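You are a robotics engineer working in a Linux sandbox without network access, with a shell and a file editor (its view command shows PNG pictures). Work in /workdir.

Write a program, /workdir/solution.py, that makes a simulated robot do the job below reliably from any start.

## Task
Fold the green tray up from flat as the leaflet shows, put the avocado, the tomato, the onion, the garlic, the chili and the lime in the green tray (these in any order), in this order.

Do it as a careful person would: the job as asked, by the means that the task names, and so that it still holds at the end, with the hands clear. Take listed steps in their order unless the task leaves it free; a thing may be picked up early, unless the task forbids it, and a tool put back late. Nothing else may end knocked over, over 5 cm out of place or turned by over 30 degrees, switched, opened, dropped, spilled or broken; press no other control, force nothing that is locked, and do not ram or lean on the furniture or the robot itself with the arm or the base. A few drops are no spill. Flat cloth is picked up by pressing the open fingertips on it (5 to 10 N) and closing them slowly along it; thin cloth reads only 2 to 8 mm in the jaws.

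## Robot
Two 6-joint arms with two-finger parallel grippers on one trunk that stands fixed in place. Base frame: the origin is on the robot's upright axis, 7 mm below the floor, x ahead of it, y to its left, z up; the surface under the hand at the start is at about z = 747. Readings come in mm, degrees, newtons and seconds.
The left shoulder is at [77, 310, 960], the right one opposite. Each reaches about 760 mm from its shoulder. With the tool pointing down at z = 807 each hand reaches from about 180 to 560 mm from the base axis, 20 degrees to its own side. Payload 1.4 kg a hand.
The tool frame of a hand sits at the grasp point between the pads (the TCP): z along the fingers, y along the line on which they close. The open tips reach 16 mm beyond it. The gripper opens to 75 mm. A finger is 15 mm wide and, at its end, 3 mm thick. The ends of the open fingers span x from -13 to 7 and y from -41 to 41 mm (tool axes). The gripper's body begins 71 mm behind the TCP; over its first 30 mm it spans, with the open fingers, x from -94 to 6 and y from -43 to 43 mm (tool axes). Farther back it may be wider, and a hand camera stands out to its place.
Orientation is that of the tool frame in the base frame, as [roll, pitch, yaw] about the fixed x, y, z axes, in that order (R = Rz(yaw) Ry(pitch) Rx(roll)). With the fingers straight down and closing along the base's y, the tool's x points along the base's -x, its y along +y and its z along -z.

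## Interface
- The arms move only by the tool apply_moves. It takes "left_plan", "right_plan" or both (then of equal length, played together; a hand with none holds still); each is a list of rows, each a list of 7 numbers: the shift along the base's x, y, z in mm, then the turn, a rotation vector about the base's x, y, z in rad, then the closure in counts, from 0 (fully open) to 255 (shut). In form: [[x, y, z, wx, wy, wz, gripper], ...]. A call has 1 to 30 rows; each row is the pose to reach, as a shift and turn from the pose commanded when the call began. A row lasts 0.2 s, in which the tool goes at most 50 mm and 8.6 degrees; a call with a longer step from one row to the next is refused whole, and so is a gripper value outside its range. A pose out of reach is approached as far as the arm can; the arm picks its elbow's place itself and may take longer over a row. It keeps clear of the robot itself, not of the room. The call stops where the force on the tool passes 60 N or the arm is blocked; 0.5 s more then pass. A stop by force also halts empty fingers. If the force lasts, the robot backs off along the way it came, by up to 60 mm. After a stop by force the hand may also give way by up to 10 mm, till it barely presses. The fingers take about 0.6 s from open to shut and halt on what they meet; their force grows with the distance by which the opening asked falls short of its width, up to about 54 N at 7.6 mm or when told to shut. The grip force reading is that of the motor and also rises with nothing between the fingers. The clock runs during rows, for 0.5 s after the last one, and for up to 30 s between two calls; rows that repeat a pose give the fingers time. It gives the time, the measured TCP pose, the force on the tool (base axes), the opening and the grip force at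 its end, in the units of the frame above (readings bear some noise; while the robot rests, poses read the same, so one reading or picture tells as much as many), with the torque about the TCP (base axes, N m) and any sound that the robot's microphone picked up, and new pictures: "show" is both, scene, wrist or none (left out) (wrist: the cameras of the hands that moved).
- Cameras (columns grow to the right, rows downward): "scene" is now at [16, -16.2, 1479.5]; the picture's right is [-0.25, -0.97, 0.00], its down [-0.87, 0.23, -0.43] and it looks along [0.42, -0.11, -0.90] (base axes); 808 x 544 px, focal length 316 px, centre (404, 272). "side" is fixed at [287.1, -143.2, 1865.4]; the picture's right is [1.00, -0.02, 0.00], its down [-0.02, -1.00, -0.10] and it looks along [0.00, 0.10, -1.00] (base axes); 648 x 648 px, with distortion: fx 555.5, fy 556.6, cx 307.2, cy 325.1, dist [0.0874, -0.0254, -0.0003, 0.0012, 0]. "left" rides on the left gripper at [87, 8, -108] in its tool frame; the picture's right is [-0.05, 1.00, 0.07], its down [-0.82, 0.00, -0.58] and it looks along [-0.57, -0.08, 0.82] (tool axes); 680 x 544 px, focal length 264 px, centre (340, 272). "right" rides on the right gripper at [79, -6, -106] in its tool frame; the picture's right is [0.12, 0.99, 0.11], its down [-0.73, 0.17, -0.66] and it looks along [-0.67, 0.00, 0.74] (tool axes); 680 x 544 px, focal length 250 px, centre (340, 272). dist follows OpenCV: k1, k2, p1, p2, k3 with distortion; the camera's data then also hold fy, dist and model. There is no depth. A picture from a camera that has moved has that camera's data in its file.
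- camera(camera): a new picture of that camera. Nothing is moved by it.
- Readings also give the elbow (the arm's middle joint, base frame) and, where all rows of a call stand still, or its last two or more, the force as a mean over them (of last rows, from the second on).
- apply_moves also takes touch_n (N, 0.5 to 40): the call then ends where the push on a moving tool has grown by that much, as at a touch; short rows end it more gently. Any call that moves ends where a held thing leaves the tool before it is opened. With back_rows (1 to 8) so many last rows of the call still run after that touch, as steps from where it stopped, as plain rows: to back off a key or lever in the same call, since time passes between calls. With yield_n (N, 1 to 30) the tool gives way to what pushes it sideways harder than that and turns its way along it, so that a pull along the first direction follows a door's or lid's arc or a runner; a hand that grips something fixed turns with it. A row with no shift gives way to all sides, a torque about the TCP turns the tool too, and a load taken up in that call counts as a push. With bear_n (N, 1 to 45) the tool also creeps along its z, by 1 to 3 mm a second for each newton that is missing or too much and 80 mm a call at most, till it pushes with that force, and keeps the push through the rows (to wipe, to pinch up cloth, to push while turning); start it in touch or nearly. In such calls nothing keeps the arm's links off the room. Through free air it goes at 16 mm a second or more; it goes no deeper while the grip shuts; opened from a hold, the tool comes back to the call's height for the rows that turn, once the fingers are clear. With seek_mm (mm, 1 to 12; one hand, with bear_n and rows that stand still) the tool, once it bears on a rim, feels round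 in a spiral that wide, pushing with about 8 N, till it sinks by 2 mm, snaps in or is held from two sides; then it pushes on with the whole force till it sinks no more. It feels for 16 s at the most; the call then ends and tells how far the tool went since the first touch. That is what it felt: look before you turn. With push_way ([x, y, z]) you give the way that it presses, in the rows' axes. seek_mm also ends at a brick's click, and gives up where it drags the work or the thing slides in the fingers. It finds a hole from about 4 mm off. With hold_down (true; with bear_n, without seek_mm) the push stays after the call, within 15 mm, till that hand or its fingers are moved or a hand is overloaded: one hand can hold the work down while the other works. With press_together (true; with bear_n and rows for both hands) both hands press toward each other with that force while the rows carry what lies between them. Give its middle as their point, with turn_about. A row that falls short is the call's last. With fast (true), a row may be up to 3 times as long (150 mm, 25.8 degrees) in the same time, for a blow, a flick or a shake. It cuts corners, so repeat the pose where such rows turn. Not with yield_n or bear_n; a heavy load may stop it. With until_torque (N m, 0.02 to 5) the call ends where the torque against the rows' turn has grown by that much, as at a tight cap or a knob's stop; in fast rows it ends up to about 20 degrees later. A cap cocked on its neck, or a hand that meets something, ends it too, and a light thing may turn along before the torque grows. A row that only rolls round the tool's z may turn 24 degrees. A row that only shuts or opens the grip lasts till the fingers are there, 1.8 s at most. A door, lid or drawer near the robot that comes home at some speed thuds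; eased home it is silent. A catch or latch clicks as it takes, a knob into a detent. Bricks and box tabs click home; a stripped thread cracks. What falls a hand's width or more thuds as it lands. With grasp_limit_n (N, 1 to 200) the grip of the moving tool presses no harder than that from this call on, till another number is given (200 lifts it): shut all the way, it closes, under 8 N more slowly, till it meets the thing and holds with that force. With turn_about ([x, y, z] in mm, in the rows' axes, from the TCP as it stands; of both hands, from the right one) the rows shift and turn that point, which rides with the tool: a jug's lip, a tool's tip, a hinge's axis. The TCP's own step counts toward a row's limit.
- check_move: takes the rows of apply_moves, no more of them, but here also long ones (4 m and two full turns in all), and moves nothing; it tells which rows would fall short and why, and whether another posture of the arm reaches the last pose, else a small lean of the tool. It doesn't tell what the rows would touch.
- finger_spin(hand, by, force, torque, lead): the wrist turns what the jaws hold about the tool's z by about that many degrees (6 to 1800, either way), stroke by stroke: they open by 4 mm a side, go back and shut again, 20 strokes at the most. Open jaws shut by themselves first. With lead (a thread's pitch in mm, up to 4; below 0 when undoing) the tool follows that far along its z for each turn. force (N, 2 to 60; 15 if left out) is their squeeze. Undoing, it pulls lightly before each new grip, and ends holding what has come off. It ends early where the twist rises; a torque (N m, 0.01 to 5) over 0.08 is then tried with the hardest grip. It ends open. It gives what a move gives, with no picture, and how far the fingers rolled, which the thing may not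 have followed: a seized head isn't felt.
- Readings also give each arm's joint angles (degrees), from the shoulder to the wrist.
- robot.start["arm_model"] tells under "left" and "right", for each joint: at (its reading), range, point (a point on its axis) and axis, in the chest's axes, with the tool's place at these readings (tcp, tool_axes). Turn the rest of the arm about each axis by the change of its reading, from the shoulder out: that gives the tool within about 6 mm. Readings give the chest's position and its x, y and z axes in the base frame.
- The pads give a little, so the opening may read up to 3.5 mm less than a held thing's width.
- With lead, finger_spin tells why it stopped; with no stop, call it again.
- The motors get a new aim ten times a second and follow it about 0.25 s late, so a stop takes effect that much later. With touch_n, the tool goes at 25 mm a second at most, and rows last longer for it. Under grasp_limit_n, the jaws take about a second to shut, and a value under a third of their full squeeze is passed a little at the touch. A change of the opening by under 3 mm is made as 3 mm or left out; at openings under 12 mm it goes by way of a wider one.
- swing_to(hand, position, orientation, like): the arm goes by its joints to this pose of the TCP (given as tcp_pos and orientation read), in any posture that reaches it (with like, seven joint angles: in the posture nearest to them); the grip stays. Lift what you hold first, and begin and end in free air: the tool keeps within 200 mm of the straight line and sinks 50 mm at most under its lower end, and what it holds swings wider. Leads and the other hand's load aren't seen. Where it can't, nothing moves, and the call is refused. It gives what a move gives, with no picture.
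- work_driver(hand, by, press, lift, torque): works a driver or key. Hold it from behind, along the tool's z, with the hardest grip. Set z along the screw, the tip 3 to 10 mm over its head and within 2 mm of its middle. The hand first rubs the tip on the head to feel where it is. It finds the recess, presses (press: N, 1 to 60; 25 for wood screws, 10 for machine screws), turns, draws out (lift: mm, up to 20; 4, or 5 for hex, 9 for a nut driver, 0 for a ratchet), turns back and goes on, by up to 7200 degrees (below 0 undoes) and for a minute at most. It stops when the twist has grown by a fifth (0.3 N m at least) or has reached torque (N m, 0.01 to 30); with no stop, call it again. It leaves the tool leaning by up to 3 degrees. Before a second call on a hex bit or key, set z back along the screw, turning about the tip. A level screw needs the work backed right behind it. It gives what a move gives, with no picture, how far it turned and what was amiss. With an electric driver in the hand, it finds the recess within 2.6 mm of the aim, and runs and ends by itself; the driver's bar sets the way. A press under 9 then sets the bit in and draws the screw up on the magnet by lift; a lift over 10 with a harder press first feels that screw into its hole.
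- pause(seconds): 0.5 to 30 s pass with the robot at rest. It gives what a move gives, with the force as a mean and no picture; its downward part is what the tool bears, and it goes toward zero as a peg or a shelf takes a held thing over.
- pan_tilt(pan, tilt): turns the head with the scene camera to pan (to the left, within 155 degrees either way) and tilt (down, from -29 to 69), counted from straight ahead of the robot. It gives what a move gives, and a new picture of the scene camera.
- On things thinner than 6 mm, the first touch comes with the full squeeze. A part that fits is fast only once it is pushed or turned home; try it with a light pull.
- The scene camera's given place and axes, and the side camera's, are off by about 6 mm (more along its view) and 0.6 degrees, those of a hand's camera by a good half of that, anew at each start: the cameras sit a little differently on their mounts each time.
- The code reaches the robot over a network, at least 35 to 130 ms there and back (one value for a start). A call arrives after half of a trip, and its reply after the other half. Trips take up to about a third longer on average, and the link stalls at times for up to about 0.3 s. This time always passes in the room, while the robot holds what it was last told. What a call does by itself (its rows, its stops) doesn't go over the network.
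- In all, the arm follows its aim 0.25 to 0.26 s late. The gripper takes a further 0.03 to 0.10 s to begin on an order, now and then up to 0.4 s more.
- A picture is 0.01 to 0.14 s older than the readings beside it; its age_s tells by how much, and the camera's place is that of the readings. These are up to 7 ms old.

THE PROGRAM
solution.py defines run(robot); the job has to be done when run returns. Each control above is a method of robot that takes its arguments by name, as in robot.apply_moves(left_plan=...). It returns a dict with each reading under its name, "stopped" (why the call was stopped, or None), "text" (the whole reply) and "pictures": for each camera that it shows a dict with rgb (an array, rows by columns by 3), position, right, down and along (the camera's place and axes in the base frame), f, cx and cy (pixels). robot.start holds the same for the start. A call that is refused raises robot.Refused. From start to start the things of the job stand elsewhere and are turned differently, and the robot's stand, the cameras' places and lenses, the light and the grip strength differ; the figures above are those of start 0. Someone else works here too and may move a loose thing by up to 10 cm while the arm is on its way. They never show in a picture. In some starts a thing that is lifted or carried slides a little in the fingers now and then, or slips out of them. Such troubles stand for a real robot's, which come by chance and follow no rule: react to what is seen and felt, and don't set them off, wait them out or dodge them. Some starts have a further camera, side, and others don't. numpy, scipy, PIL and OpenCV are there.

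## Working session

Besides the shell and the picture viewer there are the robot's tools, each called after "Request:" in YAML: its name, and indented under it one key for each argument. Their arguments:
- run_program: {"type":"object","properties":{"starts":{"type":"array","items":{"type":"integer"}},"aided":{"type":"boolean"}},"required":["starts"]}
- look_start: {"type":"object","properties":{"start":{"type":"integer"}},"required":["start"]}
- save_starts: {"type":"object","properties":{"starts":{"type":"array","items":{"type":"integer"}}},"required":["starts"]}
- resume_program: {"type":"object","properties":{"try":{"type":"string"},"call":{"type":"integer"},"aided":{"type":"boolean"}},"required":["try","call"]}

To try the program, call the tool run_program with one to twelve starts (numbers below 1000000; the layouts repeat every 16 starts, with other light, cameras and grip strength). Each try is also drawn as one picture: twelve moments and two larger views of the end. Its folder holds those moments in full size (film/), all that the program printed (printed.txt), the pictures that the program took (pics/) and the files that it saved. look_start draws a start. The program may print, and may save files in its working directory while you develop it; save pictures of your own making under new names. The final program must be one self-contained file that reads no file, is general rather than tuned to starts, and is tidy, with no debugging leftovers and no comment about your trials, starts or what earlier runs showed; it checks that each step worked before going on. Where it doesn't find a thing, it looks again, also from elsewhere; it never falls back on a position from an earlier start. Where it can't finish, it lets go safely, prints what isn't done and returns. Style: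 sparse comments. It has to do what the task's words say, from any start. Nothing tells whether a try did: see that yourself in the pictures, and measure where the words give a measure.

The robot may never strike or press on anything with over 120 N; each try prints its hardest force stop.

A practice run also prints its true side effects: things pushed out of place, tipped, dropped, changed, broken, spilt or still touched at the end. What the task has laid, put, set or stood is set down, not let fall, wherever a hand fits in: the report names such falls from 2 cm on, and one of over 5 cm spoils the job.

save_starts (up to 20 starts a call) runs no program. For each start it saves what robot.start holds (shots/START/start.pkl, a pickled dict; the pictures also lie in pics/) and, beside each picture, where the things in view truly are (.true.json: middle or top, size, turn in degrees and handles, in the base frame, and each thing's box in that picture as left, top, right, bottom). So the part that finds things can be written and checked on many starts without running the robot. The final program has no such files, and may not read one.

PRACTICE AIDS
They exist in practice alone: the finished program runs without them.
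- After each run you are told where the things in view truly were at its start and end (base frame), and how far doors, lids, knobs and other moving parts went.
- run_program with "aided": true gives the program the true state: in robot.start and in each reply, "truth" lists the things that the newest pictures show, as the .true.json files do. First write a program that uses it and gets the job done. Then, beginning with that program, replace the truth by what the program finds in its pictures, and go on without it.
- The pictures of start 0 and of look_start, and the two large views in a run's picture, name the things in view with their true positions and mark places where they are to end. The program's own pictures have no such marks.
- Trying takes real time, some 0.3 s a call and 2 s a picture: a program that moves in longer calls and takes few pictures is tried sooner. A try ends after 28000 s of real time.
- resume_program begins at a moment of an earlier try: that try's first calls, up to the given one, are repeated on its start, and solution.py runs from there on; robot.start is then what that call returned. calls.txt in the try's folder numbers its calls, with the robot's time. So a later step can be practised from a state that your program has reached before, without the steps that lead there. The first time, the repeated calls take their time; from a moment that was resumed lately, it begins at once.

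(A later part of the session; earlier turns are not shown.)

```bash
cd /workdir && cat src/40_motion.py
```

```text
# ---------------------------------------------------------------- moving

OPEN = 75.
TIP, CORNER = np.array([.5, 0, 16.]), np.array([5, 0, 16.])
WORLD = 0 * Z, np.eye(3)
Row = namedtuple('Row', 'p R width push step')


class Arm:
    """Moves a point of the tool through waypoints, which are given in a frame and inherit what they leave out."""

    def __init__(self, body, hand):
        self.body, self.hand, self.side = body, hand, SIDE[hand]
        self.command, self.width, self.adrift = Row(*read_pose(body.reading, hand), OPEN, 0 * Z, 40.), OPEN, False
        self.frame, self.point, self.R, self.queue, self.stance = WORLD, TIP, DOWN, [], None
        self.shoulder, self.sideways = CHEST + [60, 300 * self.side, 0], turn(-90 * self.side * Z) @ DOWN
        self.lens = (body.reading['pictures'][hand]['position'] - self.command.p) @ self.command.R

    @property
    def other(self):
        return self.body.arms[-self.side]

    def opening(self):
        return self.body.reading[self.hand + '_grip_width']

    def force(self):
        return self.body.reading[self.hand + '_wrist_force'] @ self.frame[1]

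    def tool(self):
        return self.body.belief.tool(self.hand, self.body.reading)

    def where(self):
        (p, R), (origin, axes) = self.tool(), self.frame
        return (p + R @ self.point - origin) @ axes

    def use(self, frame=None):
        """Takes waypoints in this frame from now on; by default that of the tray as it now stands."""
        frame = frame or self.body.belief.tray()
        self.frame, self.R, self.point = frame, frame[1].T @ self.frame[1] @ self.R, TIP
        return self

    def joints(self, at, R, point=TIP, push=0 * Z):
        origin, axes = self.frame
        return self.body.belief.joints_for(self.hand, origin + axes @ (at - R @ point), axes @ R, axes @ push, point)

    def row(self, at, R, push, step=40.):
        """The command for a waypoint. Where the arm is too short or the wrist would meet the leaflet, the hand leans away."""
        (origin, axes), leaflet = self.frame, self.body.leaflet
        pivot = unit(np.cross(origin + axes @ at - self.shoulder, Z)) @ axes
        for lean in range(40):
            q, room = self.joints(at, turn(lean * pivot) @ R, self.point, push)
            p, turned, points, spindles = forward(self.hand, q)
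            if room > 3 and not (leaflet and leaflet.gap(points[4] + 50 * self.side * spindles[4]) < 66):
                return Row(p, turned, self.width, axes @ push, step)
        raise Failed('a place is out of reach for the %s arm' % self.hand)

    def reaching(self, at, R=DOWN):
        """The orientation R, leant away from the shoulder as far as it takes to reach a point in the room."""
        away = (at - self.shoulder) * [1, 1, 0]
        return turn(np.clip((norm(away) - 435) / 4, 0, 55) * np.cross(unit(away), Z)) @ R

    def add(self, at, R=None, point=None, push=0 * Z, width=None, step=40.):
        self.R = self.R if R is None else R
        self.point = self.point if point is None else point
        self.width = self.width if width is None else width
        self.stance = None
        self.queue.append(self.row(at, self.R, push, step))

    def to(self, at, R=None, point=None, push=0 * Z, width=None, step=40., **options):
        self.add(at, R, point, push, width, step)
        return self.run(**options)

    def brace(self, at, press):
        """Presses on a spot, and from now on answers every sideways push of the other hand with an equal one."""
        self.to(at, push=-press * Z, step=8)
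        self.stance = at, press

    def answer(self, push):
        (at, press), push = self.stance, push * [1, 1, 0] @ self.frame[1]
        return self.row(at, self.R, -max(norm(push) - 2, 0) * unit(push) - press * Z)

    def steady(self):
        """Draws what it presses on back to where that lay."""
        for force in (2, 3, 4.5, 6, 8) if self.stance else ():
            astray = self.frame[1] @ (self.where() - self.stance[0]) * [1, 1, 0]
            if norm(astray) < 9:
                break
            self.body.play({self: [self.answer((2 + force * share) * unit(astray)) for share in (.5, 1, 1, 1, 1, .5, 0)]})

    def grip(self, width, force):
        self.width = width
        self.queue.append(self.command._replace(width=width))
        self.run(grasp_limit_n=force)
        return self.opening()

    def rows(self):
        rows = [self.command]
        for end in self.queue:
            start = rows[-1]
            spin = turn_of(end.R @ start.R.T)
            need = norm(end.p - start.p) / end.step, norm(spin) / np.clip(end.step / 2.5, 2, 8), norm((end.push - start.push)[:2]) / 3
            for t in np.linspace(0, 1, 2 + int(max(need) - 1e-6))[1:]:
                rows.append(end._replace(p=start.p + t * (end.p - start.p), R=turn(t * spin) @ start.R,
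                                         push=start.push + t * (end.push - start.push)))
        return rows[1:]

    def run(self, **options):
        """Plays the waypoints. Returns whether a touch that was asked for ended them."""
        while self.queue:
            rows = self.rows()
            plans, self.queue = {self: rows[:30]}, rows[30:]
            if self.other.stance and any(row.push[:2].any() for row in [self.command] + rows[:30]):
                plans[self.other] = [self.other.answer(row.push) for row in rows[:30]]
            reply = self.body.play(plans, **options)
            if 'held thing left' in reply['text']:
                row = re.search(r'stopped in row (\d+)', reply['text'])
                self.queue = rows[min(int(row[1]) if row else 30, len(rows)) - 1:]
                if self.other.stance:
                    self.other.brace(*self.other.stance)
            elif reply['stopped']:
                self.queue = []
                if 'touch_n' not in options:
                    raise Failed(reply['stopped'])
                return True
        return False

    def rise(self, height):
        """Goes straight up till the fingertips are at least that high over the table."""
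        if self.stance:
            self.to(self.stance[0] + 4 * Z, step=3)
        self.use(WORLD)
        at, level = self.where(), self.body.belief.tray()[0][2] + height
        if at[2] < level - 5:
            self.to([at[0], at[1], level])

    def park(self):
        self.rise(130)
        rest = np.array([300, 470 * self.side, self.body.belief.tray()[0][2] + 210])
        if norm(self.where() - rest) > 15:
            self.to(rest, DOWN)


class Body:
    def __init__(self, robot):
        self.robot, self.reading, self.belief = robot, robot.start, Belief()
        self.arms = {SIDE[hand]: Arm(self, hand) for hand in HANDS}
        self.clicks, self.things, self.surveyed, self.packed, self.lifted, self.empty_spots = 0, {}, {}, {}, set(), []
        self.leaflet = self.table_edge = self.workplace = self.stage = None

    def call(self, control, **arguments):
        try:
            reply = getattr(self.robot, control)(**arguments)
        except self.robot.Refused as refusal:
            raise Failed(refusal) from None
        if 'time_s' in reply:
            self.reading = reply
        self.clicks += sum(line.count('click') for line in reply['text'].splitlines() if line.startswith('heard'))
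        return reply

    def play(self, plans, **options):
        for arm, rows in plans.items():
            options[arm.hand + '_plan'] = [[*(row.p - arm.command.p), *(turn_of(row.R @ arm.command.R.T) * RAD),
                                            255 * (1 - row.width / OPEN)] for row in rows]
        before, reply = self.reading, self.call('apply_moves', **options)
        for arm, rows in plans.items():
            arm.command = rows[-1]
        for arm in self.arms.values():
            arm.adrift |= bool(reply['stopped']) or arm.hand + ' hand out of reach' in reply['text']
            if reply['stopped'] or arm.adrift and norm(arm.force()) < 4:
                arm.command = Row(*read_pose(before if arm.stance else reply, arm.hand), arm.command.width, 0 * Z, 40.)
                arm.adrift = arm.tool()[0][2] < self.belief.x[2] + 85
        return reply

    def run_both(self):
        """Plays both arms' waypoints together, one to a row."""
        plans = {arm: arm.queue for arm in self.arms.values()}
        for arm in plans:
            arm.queue = []
        for i in range(0, max(map(len, plans.values())), 30):
            if stop := self.play({arm: rows[i:i + 30] for arm, rows in plans.items()})['stopped']:
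                raise Failed(stop)

    def park(self):
        for arm in sorted(self.arms.values(), key=lambda a: -a.tool()[0][2]):
            arm.park()

    def let_go(self):
        for arm in self.arms.values():
            arm.queue, arm.stance = [], None
        for arm in self.arms.values():
            if arm.opening() > 4:
                arm.grip(min(arm.opening() + 25, OPEN), 200)
        self.park()

    def view(self, camera):
        return self.belief.place(View(camera, {**self.reading, **self.call('camera', camera=camera)}))

    def look(self, camera, shift=.5, ranges=None):
        view = self.view(camera)
        self.belief.update(view, shift, ranges)
        return view
```

```bash
cd /workdir && cat src/60_fold.py src/90_run.py
```

```text
# ---------------------------------------------------------------- folding

# How a panel is pried up. Rows: its angle, the hand's roll, the opening, the push inwards and upwards.
WALL_COURSE = np.array([(0, 19, 66, 13, 4), (12, 19, 60, 15, 4), (28, 19, 54, 15, 2), (60, 10, 30, 11, 0), (88, 10, 30, 8, 0)])
FLAP_COURSE = np.array([(0, 19, 40, 6, 2), (8, 24, 40, 5.5, 2.5), (25, 40, 40, 4, 2.5), (50, 40, 40, 4, 2), (64, 30, 35, 4, 1)])


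def leaning_out(arm, angle):
    return turn(-angle * arm.side * X) @ arm.sideways


def at_end(arm, inward, height):
    """A point on the tray's middle line, given from the fold of the end wall on the arm's side."""
    return np.array([0, arm.side * (HALF_LENGTH - inward), height])


def inspect(body, arm, ranges, sx=0):
    """Looks along the tray from beyond its end, where the walls, the ears and the end flap all show."""
    for attempt in range(4):
        if attempt:
            body.belief.blur(body.belief.FOLD, 7)
        if attempt > 1:
            find_tray(body)
        arm.rise(105)
        arm.other.steady()
        vantage = [30 * sx, arm.side * (170 + 15 * abs(sx)), 110 + 15 * attempt]
        arm.use().to(vantage, leaning_out(arm, 15 + 7 * abs(sx)), width=0, grasp_limit_n=200)
        if body.look(arm.hand, 6, ranges).fits:
            return
    raise Failed('the tray does not look as it should')


def strayed(belief, frame):
    """Whether the tray has slid well away from where it stood."""
    origin, axes = belief.tray()
    return norm(origin - frame[0]) > 18 or norm(turn_of(axes.T @ frame[1])) > 7


def hold_down(body, arm, x, y, roll=0):
    """Keeps the tray in place with a fingertip on its floor."""
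    spot = np.array([x, y, CARD])
    if strayed(body.belief, body.workplace):
        lay_ready(body)
    if not arm.stance or norm(arm.stance[0] - spot) > 1 or strayed(body.belief, arm.frame):
        arm.other.park()
        inspect(body, arm, {})
        arm.use().to(spot + 100 * Z, turn(roll * Y) @ leaning_out(arm, 35 if roll else 27), CORNER)
        arm.to(spot + 12 * Z)
        arm.to(spot - Z, step=6)
        arm.brace(spot, 30)


def pry(body, arm, fold, edge, upright, lean, course, effort, press):
    """Lifts a panel by its free edge till it keeps a bend. The fingertip bites on the edge with one corner and
    rocks onto its other corner, which raises the edge far enough for the pad to scoop it up."""
    out, across, length = unit((edge - fold) * [1, 1, 0]), upright[:, 0], norm(edge - fold)
    rest, top = max(np.arcsin(edge[2] / length) / RAD, 0), course[-1][0]

    def pose(angle, gap, below, push=None, rocked=1., step=40.):
        roll, width, inward, up = (np.interp(angle, course[:, 0], column) for column in course.T[1:])
        inward, up = push or (effort * inward, up)
        yaw, roll, tilt = (np.interp(rocked, (0, .5, 1), v) for v in ((9, 9, -1), (9, 9, roll), (-5, 15, lean)))
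        arm.add(fold + (length * cos(angle) + gap) * out + max(length * sin(angle) - below, 0) * Z,
                turn(yaw * np.cross(across, out)) @ turn(roll * np.cross(Z, out)) @ turn(tilt * np.cross(Z, across)) @ upright,
                CORNER + width / 2 * (out @ upright), up * Z - inward * out, width, step)
        return arm

    rocking, low = (0, .5, .8, 1) if edge[2] < 6 else [1], edge[2] < 9
    arm.rise(90)
    arm.use()
    pose(rest, 10, min(edge[2] - 85, -22), (0, 0)).run()
    pose(rest, 10, -22, (0, 0)).run()
    body.look(arm.hand, 1)
    arm.use()
    pose(rest, 7, -8, (0, 0), rocking[0]).run()
    pose(rest, 7, 11, (0, -5 * low), rocking[0], 5).run()
    press -= np.clip(arm.force()[2] - 8.5, -3, 4)
    for rocked in rocking:
        pose(rest, 0, 11, (13 * effort, -press) if low else None, rocked, 6).run()
    for angle in np.linspace(rest + 5, top, 14):
        pose(angle, -angle * length / 2000, np.interp(angle, (8, 35), (np.clip(edge[2], 3, 11), 11)), step=4)
    arm.run()
    for share in (.8, .6, .45):
        pose(top * share, 4, 11, (0, 0), step=12)
    pose(top * .45, 18, -15, (0, 0), step=12).run()


def crease_wall(body, arm, sx, y, far):
    """Folds a started wall far over and holds it there, so that it springs back to nearly upright."""
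    rest = body.belief.angle('wall', sx)

    def behind(angle):
        return np.array([sx * (HALF_WIDTH + 42 * cos(angle) + 5 * sin(angle)), y, 1.5 + 42 * sin(angle) - 3 * cos(angle)])

    def under_edge(angle, gap):
        return np.array([sx * (HALF_WIDTH + WALL * cos(angle) + gap), y, WALL * sin(angle) - 14])

    def rolled(angle):
        return turn(sx * np.clip((angle - 80) / 3, 0, 20) * Y) @ leaning_out(arm, 28)

    arm.rise(85)
    arm.grip(0, 200)
    arm.use().to([*under_edge(rest, 14)[:2], 85], rolled(0), CORNER)
    arm.add(under_edge(rest, 14), step=20)
    for angle in np.arange(rest, 80, 10):
        arm.add(under_edge(angle, 5), push=-4 * sx * X, step=8)
    for angle in np.linspace(90, far, 7):
        arm.add(behind(angle), rolled(angle), push=8 * np.array([-sx * sin(angle), 0, cos(angle)]), step=10)
    arm.to(behind(far), push=np.array([-sx * 6, 0, -14]), step=8)
    body.call('pause', seconds=10)
    for angle in np.linspace(far - 6, 60, 6):
        arm.add(behind(angle), rolled(angle), step=15)
    arm.to(behind(60) + 50 * Z)
    inspect(body, arm, {('wall', sx): (10, 110), ('ear', sx, 1): (-45, 5), ('ear', sx, -1): (-45, 5)}, sx)


def fold_ear(body, arm, sx, far):
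    """Sweeps an ear well past square, so that it stays turned in."""
    wall, rest = body.belief.angle('wall', sx), body.belief.angle('ear', sx, arm.side)

    def behind(angle, along=52, up=20):
        return np.array([sx * (HALF_WIDTH + up * cos(wall) - along * sin(angle) * sin(wall)), arm.side * (EAR_ROOT + along * cos(angle)),
                         1.5 + up * sin(wall) + along * sin(angle) * cos(wall)])

    def rolled(angle):  # the tip has to lead: a push on the ear's top would dig its foot into the card
        return turn(sx * np.interp(angle, (-30, 0, 55, 100), (5, 22, 22, 0)) * Y) @ leaning_out(arm, 25)

    arm.rise(90)
    arm.use().to([*behind(rest - 25)[:2], 90], rolled(rest - 25), width=0, grasp_limit_n=200)
    arm.add(behind(rest - 25) + 5 * Z, step=20)
    for stretch in np.array_split([*np.linspace(rest - 10, far, 12), far, far], 4):
        for angle in stretch:
            push = np.array([-2 * sx * cos(angle), -2 * arm.side * sin(angle), 1.5 * (5 < angle < 90)])
            arm.add(behind(angle), rolled(angle), push=push, step=12)
        arm.run()
        if norm(arm.force()) > 13:
            break
    for angle in np.linspace(angle, angle / 3, 7):
        arm.add(behind(angle), step=15)
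    arm.to([*behind(angle)[:2], 95])
    inspect(body, arm, {('ear', sx, arm.side): (-20, 110)})


def roll_over(arm):
    """Sweeps the flap up and over the ears with the back of a finger, and ends with the jaws astride the double wall."""
    def sweep(inward, height, width, ahead, up):
        arm.add(at_end(arm, inward, height), DOWN, TIP - arm.side * (width / 2 + 1.5) * Y, up * Z - arm.side * ahead * Y, width, 6)

    arm.rise(110)
    arm.use().to(at_end(arm, -124, 115), DOWN, width=0, grasp_limit_n=200)
    arm.add(at_end(arm, -126, 25), step=20)
    for waypoint in ((-120, 6, 0, 0, 0), (-108, 6, 0, 2, 0), (-99, 27, 0, 3, 1), (-87, 46, 0, 4, 1), (-72, 63, 0, 4, 1), (-54, 75, 0, 4, 1),
                     (-26, 79, 0, 4, 0), (0, 82, 0, 4, 0), (20, 80, 30, 4, 0), (34, 72, 58, 3, -2)):
        sweep(*waypoint)
    for inward, height, width, down in ((38, 60, 64, 4), (38, 50, 63, 4), (36, 42, 52, 4), (32, 34, 36, 4), (26, 27, 28, 4),
                                        (30, 20, 33, 1), (30, 10, 33, 1)):
        sweep(inward, height, width, 0, -down)
        arm.run()
        if arm.force()[2] > 20:
            return False
    return True


def gather(arm):
    """Does the same for a flap that is curled already: one finger pushes its wall upright, the other comes down on the curl."""
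    arm.rise(110)
    arm.use()
    for inward, height, roll, width, ahead in ((-66, 100, 35, 72, 0), (-64, 20, 35, 72, 0), (-35, 29, 35, 72, 2), (-2, 40, 35, 72, 5),
                                               (-2, 42, 35, 48, 5), (-2, 37, 15, 42, 4), (-2, 28, 0, 32, 3), (-3, 11, 0, 33, 0)):
        arm.to(at_end(arm, inward, height), turn(-roll * arm.side * X) @ DOWN, TIP + arm.side * width / 2 * Y,
               -arm.side * ahead * Y, width, 30 if height > 90 else 7)
        if arm.force()[2] > 20:
            return False
    return True


def lock_tabs(arm):
    """Squeezes the double wall till its tabs stand over their slots, lets them sink in and presses them home."""
    def rock(inward, height):
        for angle in (6, -6, 0):  # rocking lets the inner wall creep along the pad
            arm.add(at_end(arm, inward, height), turn(angle * Y) @ DOWN, step=5)
        arm.run()

    for width in (33, 28, 23, 18, 14):
        arm.add(at_end(arm, width / 2 - 2, 11), point=TIP, width=width, step=6)
    for _ in range(5):
        arm.to(at_end(arm, 6, 11), width=0, step=2, grasp_limit_n=200)
        rock(4, 12)
        if arm.opening() < 10.5:
            break
        arm.grip(arm.opening() + 4, 200)
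    closed = 6 < arm.grip(0, 10) < 12
    if closed:
        rock(3.4, 4)
    arm.to(at_end(arm, 3.4, 8), step=6)
    arm.grip(40, 200)
    return closed


def press_rim(arm):
    arm.grip(0, 200)
    for inward in (3.4, -1, 8):
        arm.use().to(at_end(arm, inward, 80), arm.sideways)
        arm.to(at_end(arm, inward, 59), step=6)
        arm.to(at_end(arm, inward, 57), push=-10 * Z, step=6)
        if arm.force()[2] > 5:
            arm.to(at_end(arm, inward, 57), push=-26 * Z, step=6)
            arm.to(at_end(arm, inward, 59), step=6)
            break
    arm.rise(90)


def until(done, steps, trouble):
    """Yields one step after another while the work is not done."""
    for step in steps:
        if done():
            return
        yield step
    if not done():
        raise Failed(trouble)


def raise_wall(body, sx):
    body.stage = 'far wall' if sx > 0 else 'the rest'
    lay_ready(body)
    belief, (origin, axes) = body.belief, body.workplace
    arm = body.arms[1 if origin[1] + 140 * sx * axes[1, 0] > 0 else -1]
    y = arm.side * np.clip((160 if sx > 0 else 50) - arm.side * origin[1], -55, 95)
    hold = body, arm.other, -18 * sx, y - 12 * arm.side, -22 * sx
    for effort in until(lambda: belief.angle('wall', sx) > 32, (1, 1, 1.15, .9, 1.25, 1.1), 'a long wall would not come up'):
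        hold_down(*hold)
        edge = belief.folded(('wall', sx), [sx * (HALF_WIDTH + WALL), y, 0])
        pry(body, arm, np.array([sx * HALF_WIDTH, y, 0]), edge, arm.sideways, 28, WALL_COURSE, effort, 8)
        inspect(body, arm, {('wall', sx): (0, 85)}, sx)
    for depth in until(lambda: belief.angle('wall', sx) > 79, (144, 147, 150, 154), 'a long wall does not stay up'):
        hold_down(*hold)
        crease_wall(body, arm, sx, y, depth)


def end_spans(sy, outer, rim, inner, walls, ears):
    return {('outer', sy): outer, ('rim', sy): rim, ('inner', sy): inner, ('wall', 1): walls, ('wall', -1): walls,
            ('ear', 1, sy): ears, ('ear', -1, sy): ears}


def start_flap(body, arm):
    for press in until(lambda: body.belief.angle('outer', arm.side) > 8, (5, 3, 7, 1, 5), 'an end flap would not come up'):
        hold_down(body, arm.other, 0, -85 * arm.side)
        edge = body.belief.folded(('inner', arm.side), at_end(arm, -FLAP, 0))
        pry(body, arm, at_end(arm, 0, 0), edge, DOWN, 18, FLAP_COURSE, .95, press)
        inspect(body, arm, end_spans(arm.side, (0, 70), (-5, 55), (-3, 8), (76, 88), (60, 76)))


def tuck_ears(body, arm):
    hold_down(body, arm.other, 0, -85 * arm.side)
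    inspect(body, arm, {('ear', sx, arm.side): (-45, 100) for sx in (1, -1)})
    for sx in (1, -1):
        for depth in until(lambda: body.belief.angle('ear', sx, arm.side) > 72, (140, 150, 158), 'an ear does not stay in'):
            hold_down(body, arm.other, 0, -85 * arm.side)
            fold_ear(body, arm, sx, depth)


def close_end(body, arm):
    belief, sy, clicks = body.belief, arm.side, body.clicks
    spans = end_spans(sy, (0, 100), (-45, 140), (30, 60), (80, 90), (70, 95))

    def locked():
        return body.clicks >= clicks + 2

    hold_down(body, arm.other, 0, -85 * sy)
    inspect(body, arm, spans)
    for _ in until(locked, range(4), 'the tabs of the %s end did not click home' % arm.hand):
        start_flap(body, arm)
        hold_down(body, arm.other, 0, -85 * sy)
        curled = belief.angle('rim', sy) + belief.angle('inner', sy) > 55
        if (gather if curled else roll_over)(arm) and lock_tabs(arm):
            inspect(body, arm, dict.fromkeys(spans, (88, 91)))
            press_rim(arm)
        inspect(body, arm, {} if locked() else spans)


def persist(step, body, *arguments):
    """Takes a step, and after a mishap lets go and begins it anew."""
    for last in (False, False, True):
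        try:
            return step(body, *arguments)
        except Failed as trouble:
            if last:
                raise
            print('Beginning a step anew: %s.' % trouble)
            body.let_go()


def fold_tray(body):
    find_tray(body)
    for arm in body.arms.values():
        persist(calibrate, body, arm)
    for sx in (1, -1):
        persist(raise_wall, body, sx)
    for step, sides in ((tuck_ears, (1, -1)), (start_flap, (-1, 1)), (close_end, (1, -1))):
        for side in sides:
            persist(step, body, body.arms[side])
    body.belief.finished = True


def run(robot):
    body = Body(robot)
    try:
        fold_tray(body)
        persist(pack, body)
    except Exception as trouble:
        print('Stopped: %s.' % trouble)
    try:
        body.let_go()
    except Exception as trouble:
        print('The hands may not be clear: %s.' % trouble)
    undone = ['folding the tray'] * (not body.belief.finished) + ['packing the ' + name for name in KINDS if name not in body.packed]
    print('Not done: %s.' % ', '.join(undone) if undone else 'The tray is folded and packed.')
```

```bash
cd /workdir && cat src/70_pick.py
```

```text
# ---------------------------------------------------------------- packing

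SQUEEZE = {'tomato': 5, 'chili': 6, 'garlic': 8, 'lime': 8, 'onion': 10, 'avocado': 14}
PAD = np.array([-6, 0, -4.])  # the middle of the pads
CARRY = 104.  # height of a carried thing's middle
WALL_POINTS = np.array(box((-85, 85), range(-130, 131, 10), (20, 38, 55))
                       + box(range(-80, 81, 10), (-135, -125, 125, 135), (20, 38, 55)), float)
DECK = Solid(box((-200, 180), (-440, 440), (700, 826)))  # the plate that carries the arms
DECK_POINTS = np.array(box((90, 120, 150, 180), range(-440, 441, 12), [826]), float)
Hold = namedtuple('Hold', 'cost at R point width')  # point: where the thing's middle lies in the hand


def hand_shape(arm, width):
    return hand_solids(*WORLD, width)[:4] + [LENS.placed(arm.lens, np.eye(3))]


def hand_gap(shape, p, R, points):
    local = (points - p) @ R
    return min(solid.gap(local).min(initial=99) for solid in shape)


def lowest(shape, R):
    return min((solid.points @ R[2]).min() for solid in shape)


def crowded(gap, wanted):
    return max(wanted - gap, 0) ** 2 / 8


def obstacles(body, but):
    origin, axes = body.belief.tray()
    others = [t for n, t in body.things.items() if n != but and n not in body.packed]
    others += [t.placed(origin, axes) for t in body.packed.values()]
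    return np.vstack([DECK_POINTS, origin + WALL_POINTS @ axes.T] + [t.surface() for t in others])


def way_out(body, arm, hold):
    """The places and orientations by which a thing is lifted and drawn out in front of the leaflet."""
    level = body.belief.x[2]
    above = np.array([*(hold.at - 75 * hold.R[:, 2])[:2], level + CARRY - min(hold.R[2] @ (arm.lens - hold.point), 0)])
    clear = np.array([np.clip(above[0], 330, 390), above[1], level + CARRY])
    return (above, hold.R), (clear, arm.reaching(clear))


def leaflet_gap(body, arm, hold, shape):
    if not body.leaflet:
        return np.inf
    (above, R), (clear, upright) = way_out(body, arm, hold)
    poses = [(hold.at, R)] + [(above + t * (clear - above), turn(t * turn_of(upright @ R.T)) @ R) for t in (0, .25, .5)]
    corners, hand = body.leaflet.points, np.vstack([solid.points for solid in shape]) - hold.point
    frame = np.vstack([np.linspace(corners[i], corners[i + 1], 20) for i in (0, 2)])
    return min(min(body.leaflet.gap(at + hand @ R.T).min(), hand_gap(shape, at - R @ hold.point, R, frame)) for at, R in poses)


def plan_grasp(body, arm, thing, like=None):
    """The most upright grasp across the thing that is within reach, clear of all else and leaves the thing in view."""
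    out, points, options = unit((thing.centre - arm.shoulder) * [1, 1, 0]), obstacles(body, thing.name), []
    points = points[norm(points - thing.centre) < 260]
    heading = np.degrees(np.arctan2(out[1], out[0]))
    leans = [(0, 0), *itertools.product([*range(4, 48, 4), *range(48, 70, 2)], (0, 25, -25, 60, -60)),
             *itertools.product(range(8, 29, 4), (130, 180, -130))]
    for (lean, swerve), spin in itertools.product(leans, range(-100, 101, 10)):
        R = turn(lean * np.cross(turn(swerve * Z) @ out, Z)) @ turn((heading + spin) * Z) @ DOWN
        askew = abs(R[:, 1] @ thing.axes[:, 0]) * ((thing.radii[0] + thing.blunt[0]) / 2 - thing.radii[1])
        change = 0 if like is None else min(norm(turn_of(R @ like.T)) / 10, 2)
        options.append((lean / 5 + askew ** 2 / 4 + 25 * R[2, 1] ** 2 + (spin / 70) ** 2 + change, R))
    best = Hold(90, *[None] * 4)
    arm.use(WORLD)
    for base, R in sorted(options, key=lambda o: o[0]):
        if base >= best.cost:
            break
        if arm.joints(thing.centre, R, 8 * Z)[1] < 4:
            continue
        span = 2 * max(thing.extent(R[:, 1]), thing.extent(-R[:, 1]))
        for play, depth in itertools.product((26, 14), (0, 4, 8)):
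            width = min(span + play, OPEN)
            shape, p = hand_shape(arm, width), thing.centre - R @ (PAD + depth * Z)
            p[2] = max(p[2], thing.centre[2] - thing.radii[2] + 2 - lowest(shape, R))
            hold = Hold(0, thing.centre, R, (thing.centre - p) @ R, width)
            cost = (base + depth ** 2 / 10 + crowded(width - span, 20) + crowded(-hold.point[0], 3) + crowded(-hold.point[2], -9) * 4
                    + crowded(arm.joints(p, R, 0 * Z)[1], 12) + crowded(hand_gap(shape, p, R, points), 10))
            if cost < best.cost:
                eye = p + R @ arm.lens
                cost += crowded(leaflet_gap(body, arm, hold, shape), 25) / 2 + 40 * np.mean(DECK.entry(eye, thing.surface() - eye, 5) < 1)
                best = min(best, hold._replace(cost=cost), key=lambda h: h.cost)
    return best if best.at is not None else None


def plan_place(arm, held, width, others):
    """Where and how to set a held thing down, in the tray's frame. Each hand fills the tray from its own end."""
    shape, points = hand_shape(arm, width), np.vstack([WALL_POINTS] + [t.surface() for t in others])
    spots, options = np.array(box(range(-60, 61, 6), range(-100, 101, 8), [0]), float), []
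    for yaw, lean in itertools.product(range(-30, 121, 30), (0, 14, 28)):
        R = turn(lean * np.cross(unit([3, -arm.side, 0]), Z)) @ turn(-arm.side * yaw * Z) @ DOWN
        thing = held.placed(-R @ held.centre, R)
        places = spots + (CARD + thing.extent(Z)) * Z
        gaps = [INSIDE @ abs(way[:2]) - places @ way - thing.extent(way) for way in (X, Y, -X, -Y)]
        for other in others:
            away = (places - other.centre) * [1, 1, 0]
            gaps.append(norm(away) - other.extent(unit(away)) - thing.extent(-unit(away)))
        costs = (np.maximum(10 - np.array(gaps), 0) ** 2).sum(0) / 8 + lean / 5 - (arm.side * places[:, 1] + abs(places[:, 0])) / 12
        options += [(cost, at, R) for cost, at in zip(costs, places)]
    best = Hold(np.inf, *[None] * 4)
    arm.use()
    for base, at, R in sorted(options, key=lambda o: o[0]):
        if base >= best.cost:
            break
        cost = base + crowded(hand_gap(shape, at - R @ held.centre, R, points), 8)
        if cost < best.cost and arm.joints(at, R, held.centre)[1] > 8:
            best = Hold(cost, at, R, held.centre, width)
    if best.at is None:
        raise Failed('the tray is out of reach')
    return best


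class Errand:
    """Takes one thing from the table to the tray."""

    def __init__(self, body, thing):
        self.body, self.thing, self.name, self.views = body, thing, thing.name, []
        self.arm = body.arms[1 if thing.centre[1] > 0 else -1]
        self.hold, self.held = plan_grasp(body, self.arm, thing), None

    def holding(self):
        return self.arm.width == 0 and self.arm.opening() > 10

    def locate(self, level=None):
        """Finds the thing in the hand camera's picture. From too low down, an earlier picture has to do."""
        body, (p, R) = self.body, self.arm.tool()
        if (p + R @ self.arm.lens)[2] > body.belief.x[2] + 68:
            self.views.insert(0, body.view(self.arm.hand))
        for view in self.views[:2 if level else 1]:
            seen = identify(body, view, level)
            if self.name in seen:
                body.things.update({name: thing for name, thing in seen.items() if name == self.name or thing.doubt < 1.3})
                moved, self.thing = norm((seen[self.name].centre - self.thing.centre)[:2]), seen[self.name]
                self.thing.centre[2] = (level or body.belief.x[2]) + self.thing.radii[2]
                return moved
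        body.empty_spots.append(self.thing.centre)
        raise Failed('the %s is no longer in sight' % self.name)

    def replan(self, level=None):
        """Looks at the thing and plans its grasp anew. Tells whether that is much the same as before."""
        moved, before = self.locate(level), self.hold
        self.hold = plan_grasp(self.body, self.arm, self.thing, before.R)
        if not self.hold:
            raise Failed('there is no room to grasp the %s' % self.name)
        return moved < 20 and norm(turn_of(self.hold.R @ before.R.T)) < 25

    def lower(self, at, way, beyond=0):
        """Comes the last bit of the way and presses on a little. Tells whether nothing stopped it early."""
        arm = self.arm
        arm.to(at - way, step=15)
        aim = at + np.clip(at - way - arm.where(), -4, 4) * [1, 1, 0]
        arm.add(aim, step=6)
        return not arm.to(aim - beyond * Z, step=4, touch_n=12) or norm(arm.where() - at) < 16

    def feel_table(self, at):
        """Presses the fingertips down from a place just over the table, which tells its level as this arm reads it."""
        arm = self.arm
        for depth in (7, 12, 17, 22):
            arm.to(at - depth * Z, step=4)
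            if arm.force()[2] > 5:
                break
        p, R = arm.tool()
        return p[2] + lowest(hand_shape(arm, arm.width)[:2], R)

    def feel_short(self):
        """Does so a little short of the thing, for a hand that has to lean too far to do it astride the thing."""
        arm, hold = self.arm, self.hold
        ahead, level = unit(hold.R[:, 2] * [1, 1, 0]), self.body.belief.x[2]
        at = np.r_[(hold.at - (self.thing.extent(ahead) + 45) * ahead)[:2], level + 2]
        arm.to(at + 50 * Z, turn(38 * np.cross(ahead, Z)) @ DOWN, TIP)
        self.lower(at, -20 * Z)
        level = self.feel_table(at)
        arm.to(at + 50 * Z, step=15)
        return level

    def leans_far(self):
        shape = hand_shape(self.arm, self.hold.width)
        return lowest(shape[2:], self.hold.R) < lowest(shape[:2], self.hold.R) + 15

    def close_in(self):
        """Comes nearer look by look, and starts from above again where the thing has moved."""
        body, arm, level = self.body, self.arm, None
        clear, upright = way_out(body, arm, self.hold)[1]
        arm.use(WORLD).to(clear + 30 * Z, upright, self.hold.point, width=OPEN, grasp_limit_n=200)
        for _ in range(5):
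            above, R = way_out(body, arm, self.hold)[0]
            arm.to(above, R, self.hold.point)
            if not self.replan(level):
                continue
            if self.leans_far() and not level:
                level = self.feel_short()
                continue
            arm.to(self.hold.at - 52 * self.hold.R[:, 2], self.hold.R, self.hold.point, width=self.hold.width, step=15)
            if self.replan(level):
                return
            arm.to(above)
        raise Failed('the %s does not lie still' % self.name)

    def grasp(self):
        body, arm, hold = self.body, self.arm, self.hold
        arm.R, arm.point, arm.width = hold.R, hold.point, hold.width
        if not self.lower(hold.at, 48 * hold.R[:, 2]):
            raise Failed('something is in the way at the %s' % self.name)
        if not self.leans_far() and self.locate(self.feel_table(hold.at)) > 24:
            raise Failed('the %s has moved' % self.name)
        at, self.hold = self.thing.centre, hold._replace(at=self.thing.centre)
        arm.to(at, step=5)
        short = np.clip(at - arm.where(), -3, [3, 3, 0])
        if norm(short) > 2:
            arm.to(at + short, step=5)
        arm.grip(0, SQUEEZE[self.name])
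        body.call('pause', seconds=1)
        if arm.opening() < 2 * self.thing.radii[1] - 11:
            arm.grip(hold.width, 200)
            raise Failed('the jaws missed the %s' % self.name)
        self.held = self.thing.seen_from(*arm.tool())
        self.held.centre[1] = 0
        body.lifted.add(self.name)
        arm.add(at + 15 * Z, step=8)
        for at, R in way_out(body, arm, self.hold):
            arm.to(at, R, step=18)

    def sight_tray(self):
        """Carries the thing over the tray and makes sure where that stands."""
        body, arm, belief = self.body, self.arm, self.body.belief
        for _ in range(3):
            frame = arm.use().frame
            arm.to([30, 10 * arm.side, CARRY], turn(-45 * arm.side * Z) @ DOWN, self.held.centre, step=20)
            if not body.look(arm.hand, 4).fits:
                aside = np.array([380, frame[0][1] + 330 * arm.side, frame[0][2] + CARRY])
                arm.use(WORLD).to(aside, DOWN, self.held.centre, step=20)
                if not sight_tray(belief, body.view('scene')):
                    break
            if not strayed(belief, frame):
                return
        raise Failed('the tray was not found')

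    def release(self, hold):
        arm = self.arm
        arm.to(arm.where() + Z * (arm.force()[2] > 5), step=5)
        kept = self.holding()
        arm.grip(hold.width, SQUEEZE[self.name])
        arm.to(hold.at - 45 * hold.R[:, 2], step=10)
        return kept

    def deliver(self):
        body, arm, others = self.body, self.arm, list(self.body.packed.values())
        for _ in range(3):
            if self.holding():
                self.sight_tray()
            if not self.holding():
                raise Failed('the %s slipped out of the fingers' % self.name)
            spot = plan_place(arm, self.held, min(arm.opening() + 11, OPEN), others)
            others.append(self.held.placed(spot.at - spot.R @ spot.point, spot.R))
            arm.to([*spot.at[:2], CARRY], spot.R, spot.point, step=20)
            if self.lower(spot.at, (spot.at[2] - CARRY + 10) * Z, 5):
                if self.release(spot):
                    body.packed[self.name] = others[-1]
                    body.things[self.name] = others[-1].placed(*body.belief.tray())
                return
            arm.to([*spot.at[:2], CARRY], step=15)
        raise Failed('there is no room in the tray for the %s' % self.name)

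    def put_back(self):
        arm, hold = self.arm, self.hold
        arm.rise(CARRY - 15)
        for at, R in way_out(self.body, arm, hold)[::-1]:
            arm.to(at, R, hold.point, step=18)
        self.lower(hold.at, -20 * Z, 5)
        self.release(hold)

    def run(self):
        try:
            self.close_in()
            self.grasp()
            self.deliver()
        except Failed as trouble:
            print('Looking again: %s.' % trouble)
            self.arm.queue = []
            if self.holding():
                self.put_back()


def pack(body):
    """Packs the things one by one, the large and the easy ones first."""
    tries, body.empty_spots = dict.fromkeys(KINDS, 0), []
    survey(body)
    while len(body.packed) < len(KINDS):
        errands = [Errand(body, thing) for name, thing in body.things.items() if name not in body.packed and tries[name] < 4]
        errands = [errand for errand in errands if errand.hold]
        if not errands:
            raise Failed('the rest was not found or could not be taken')
        errand = min(errands, key=lambda e: e.hold.cost + 8 * tries[e.name] - e.thing.radii[0] / 3)
        tries[errand.name] += 1
        errand.run()
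        survey(body)
```

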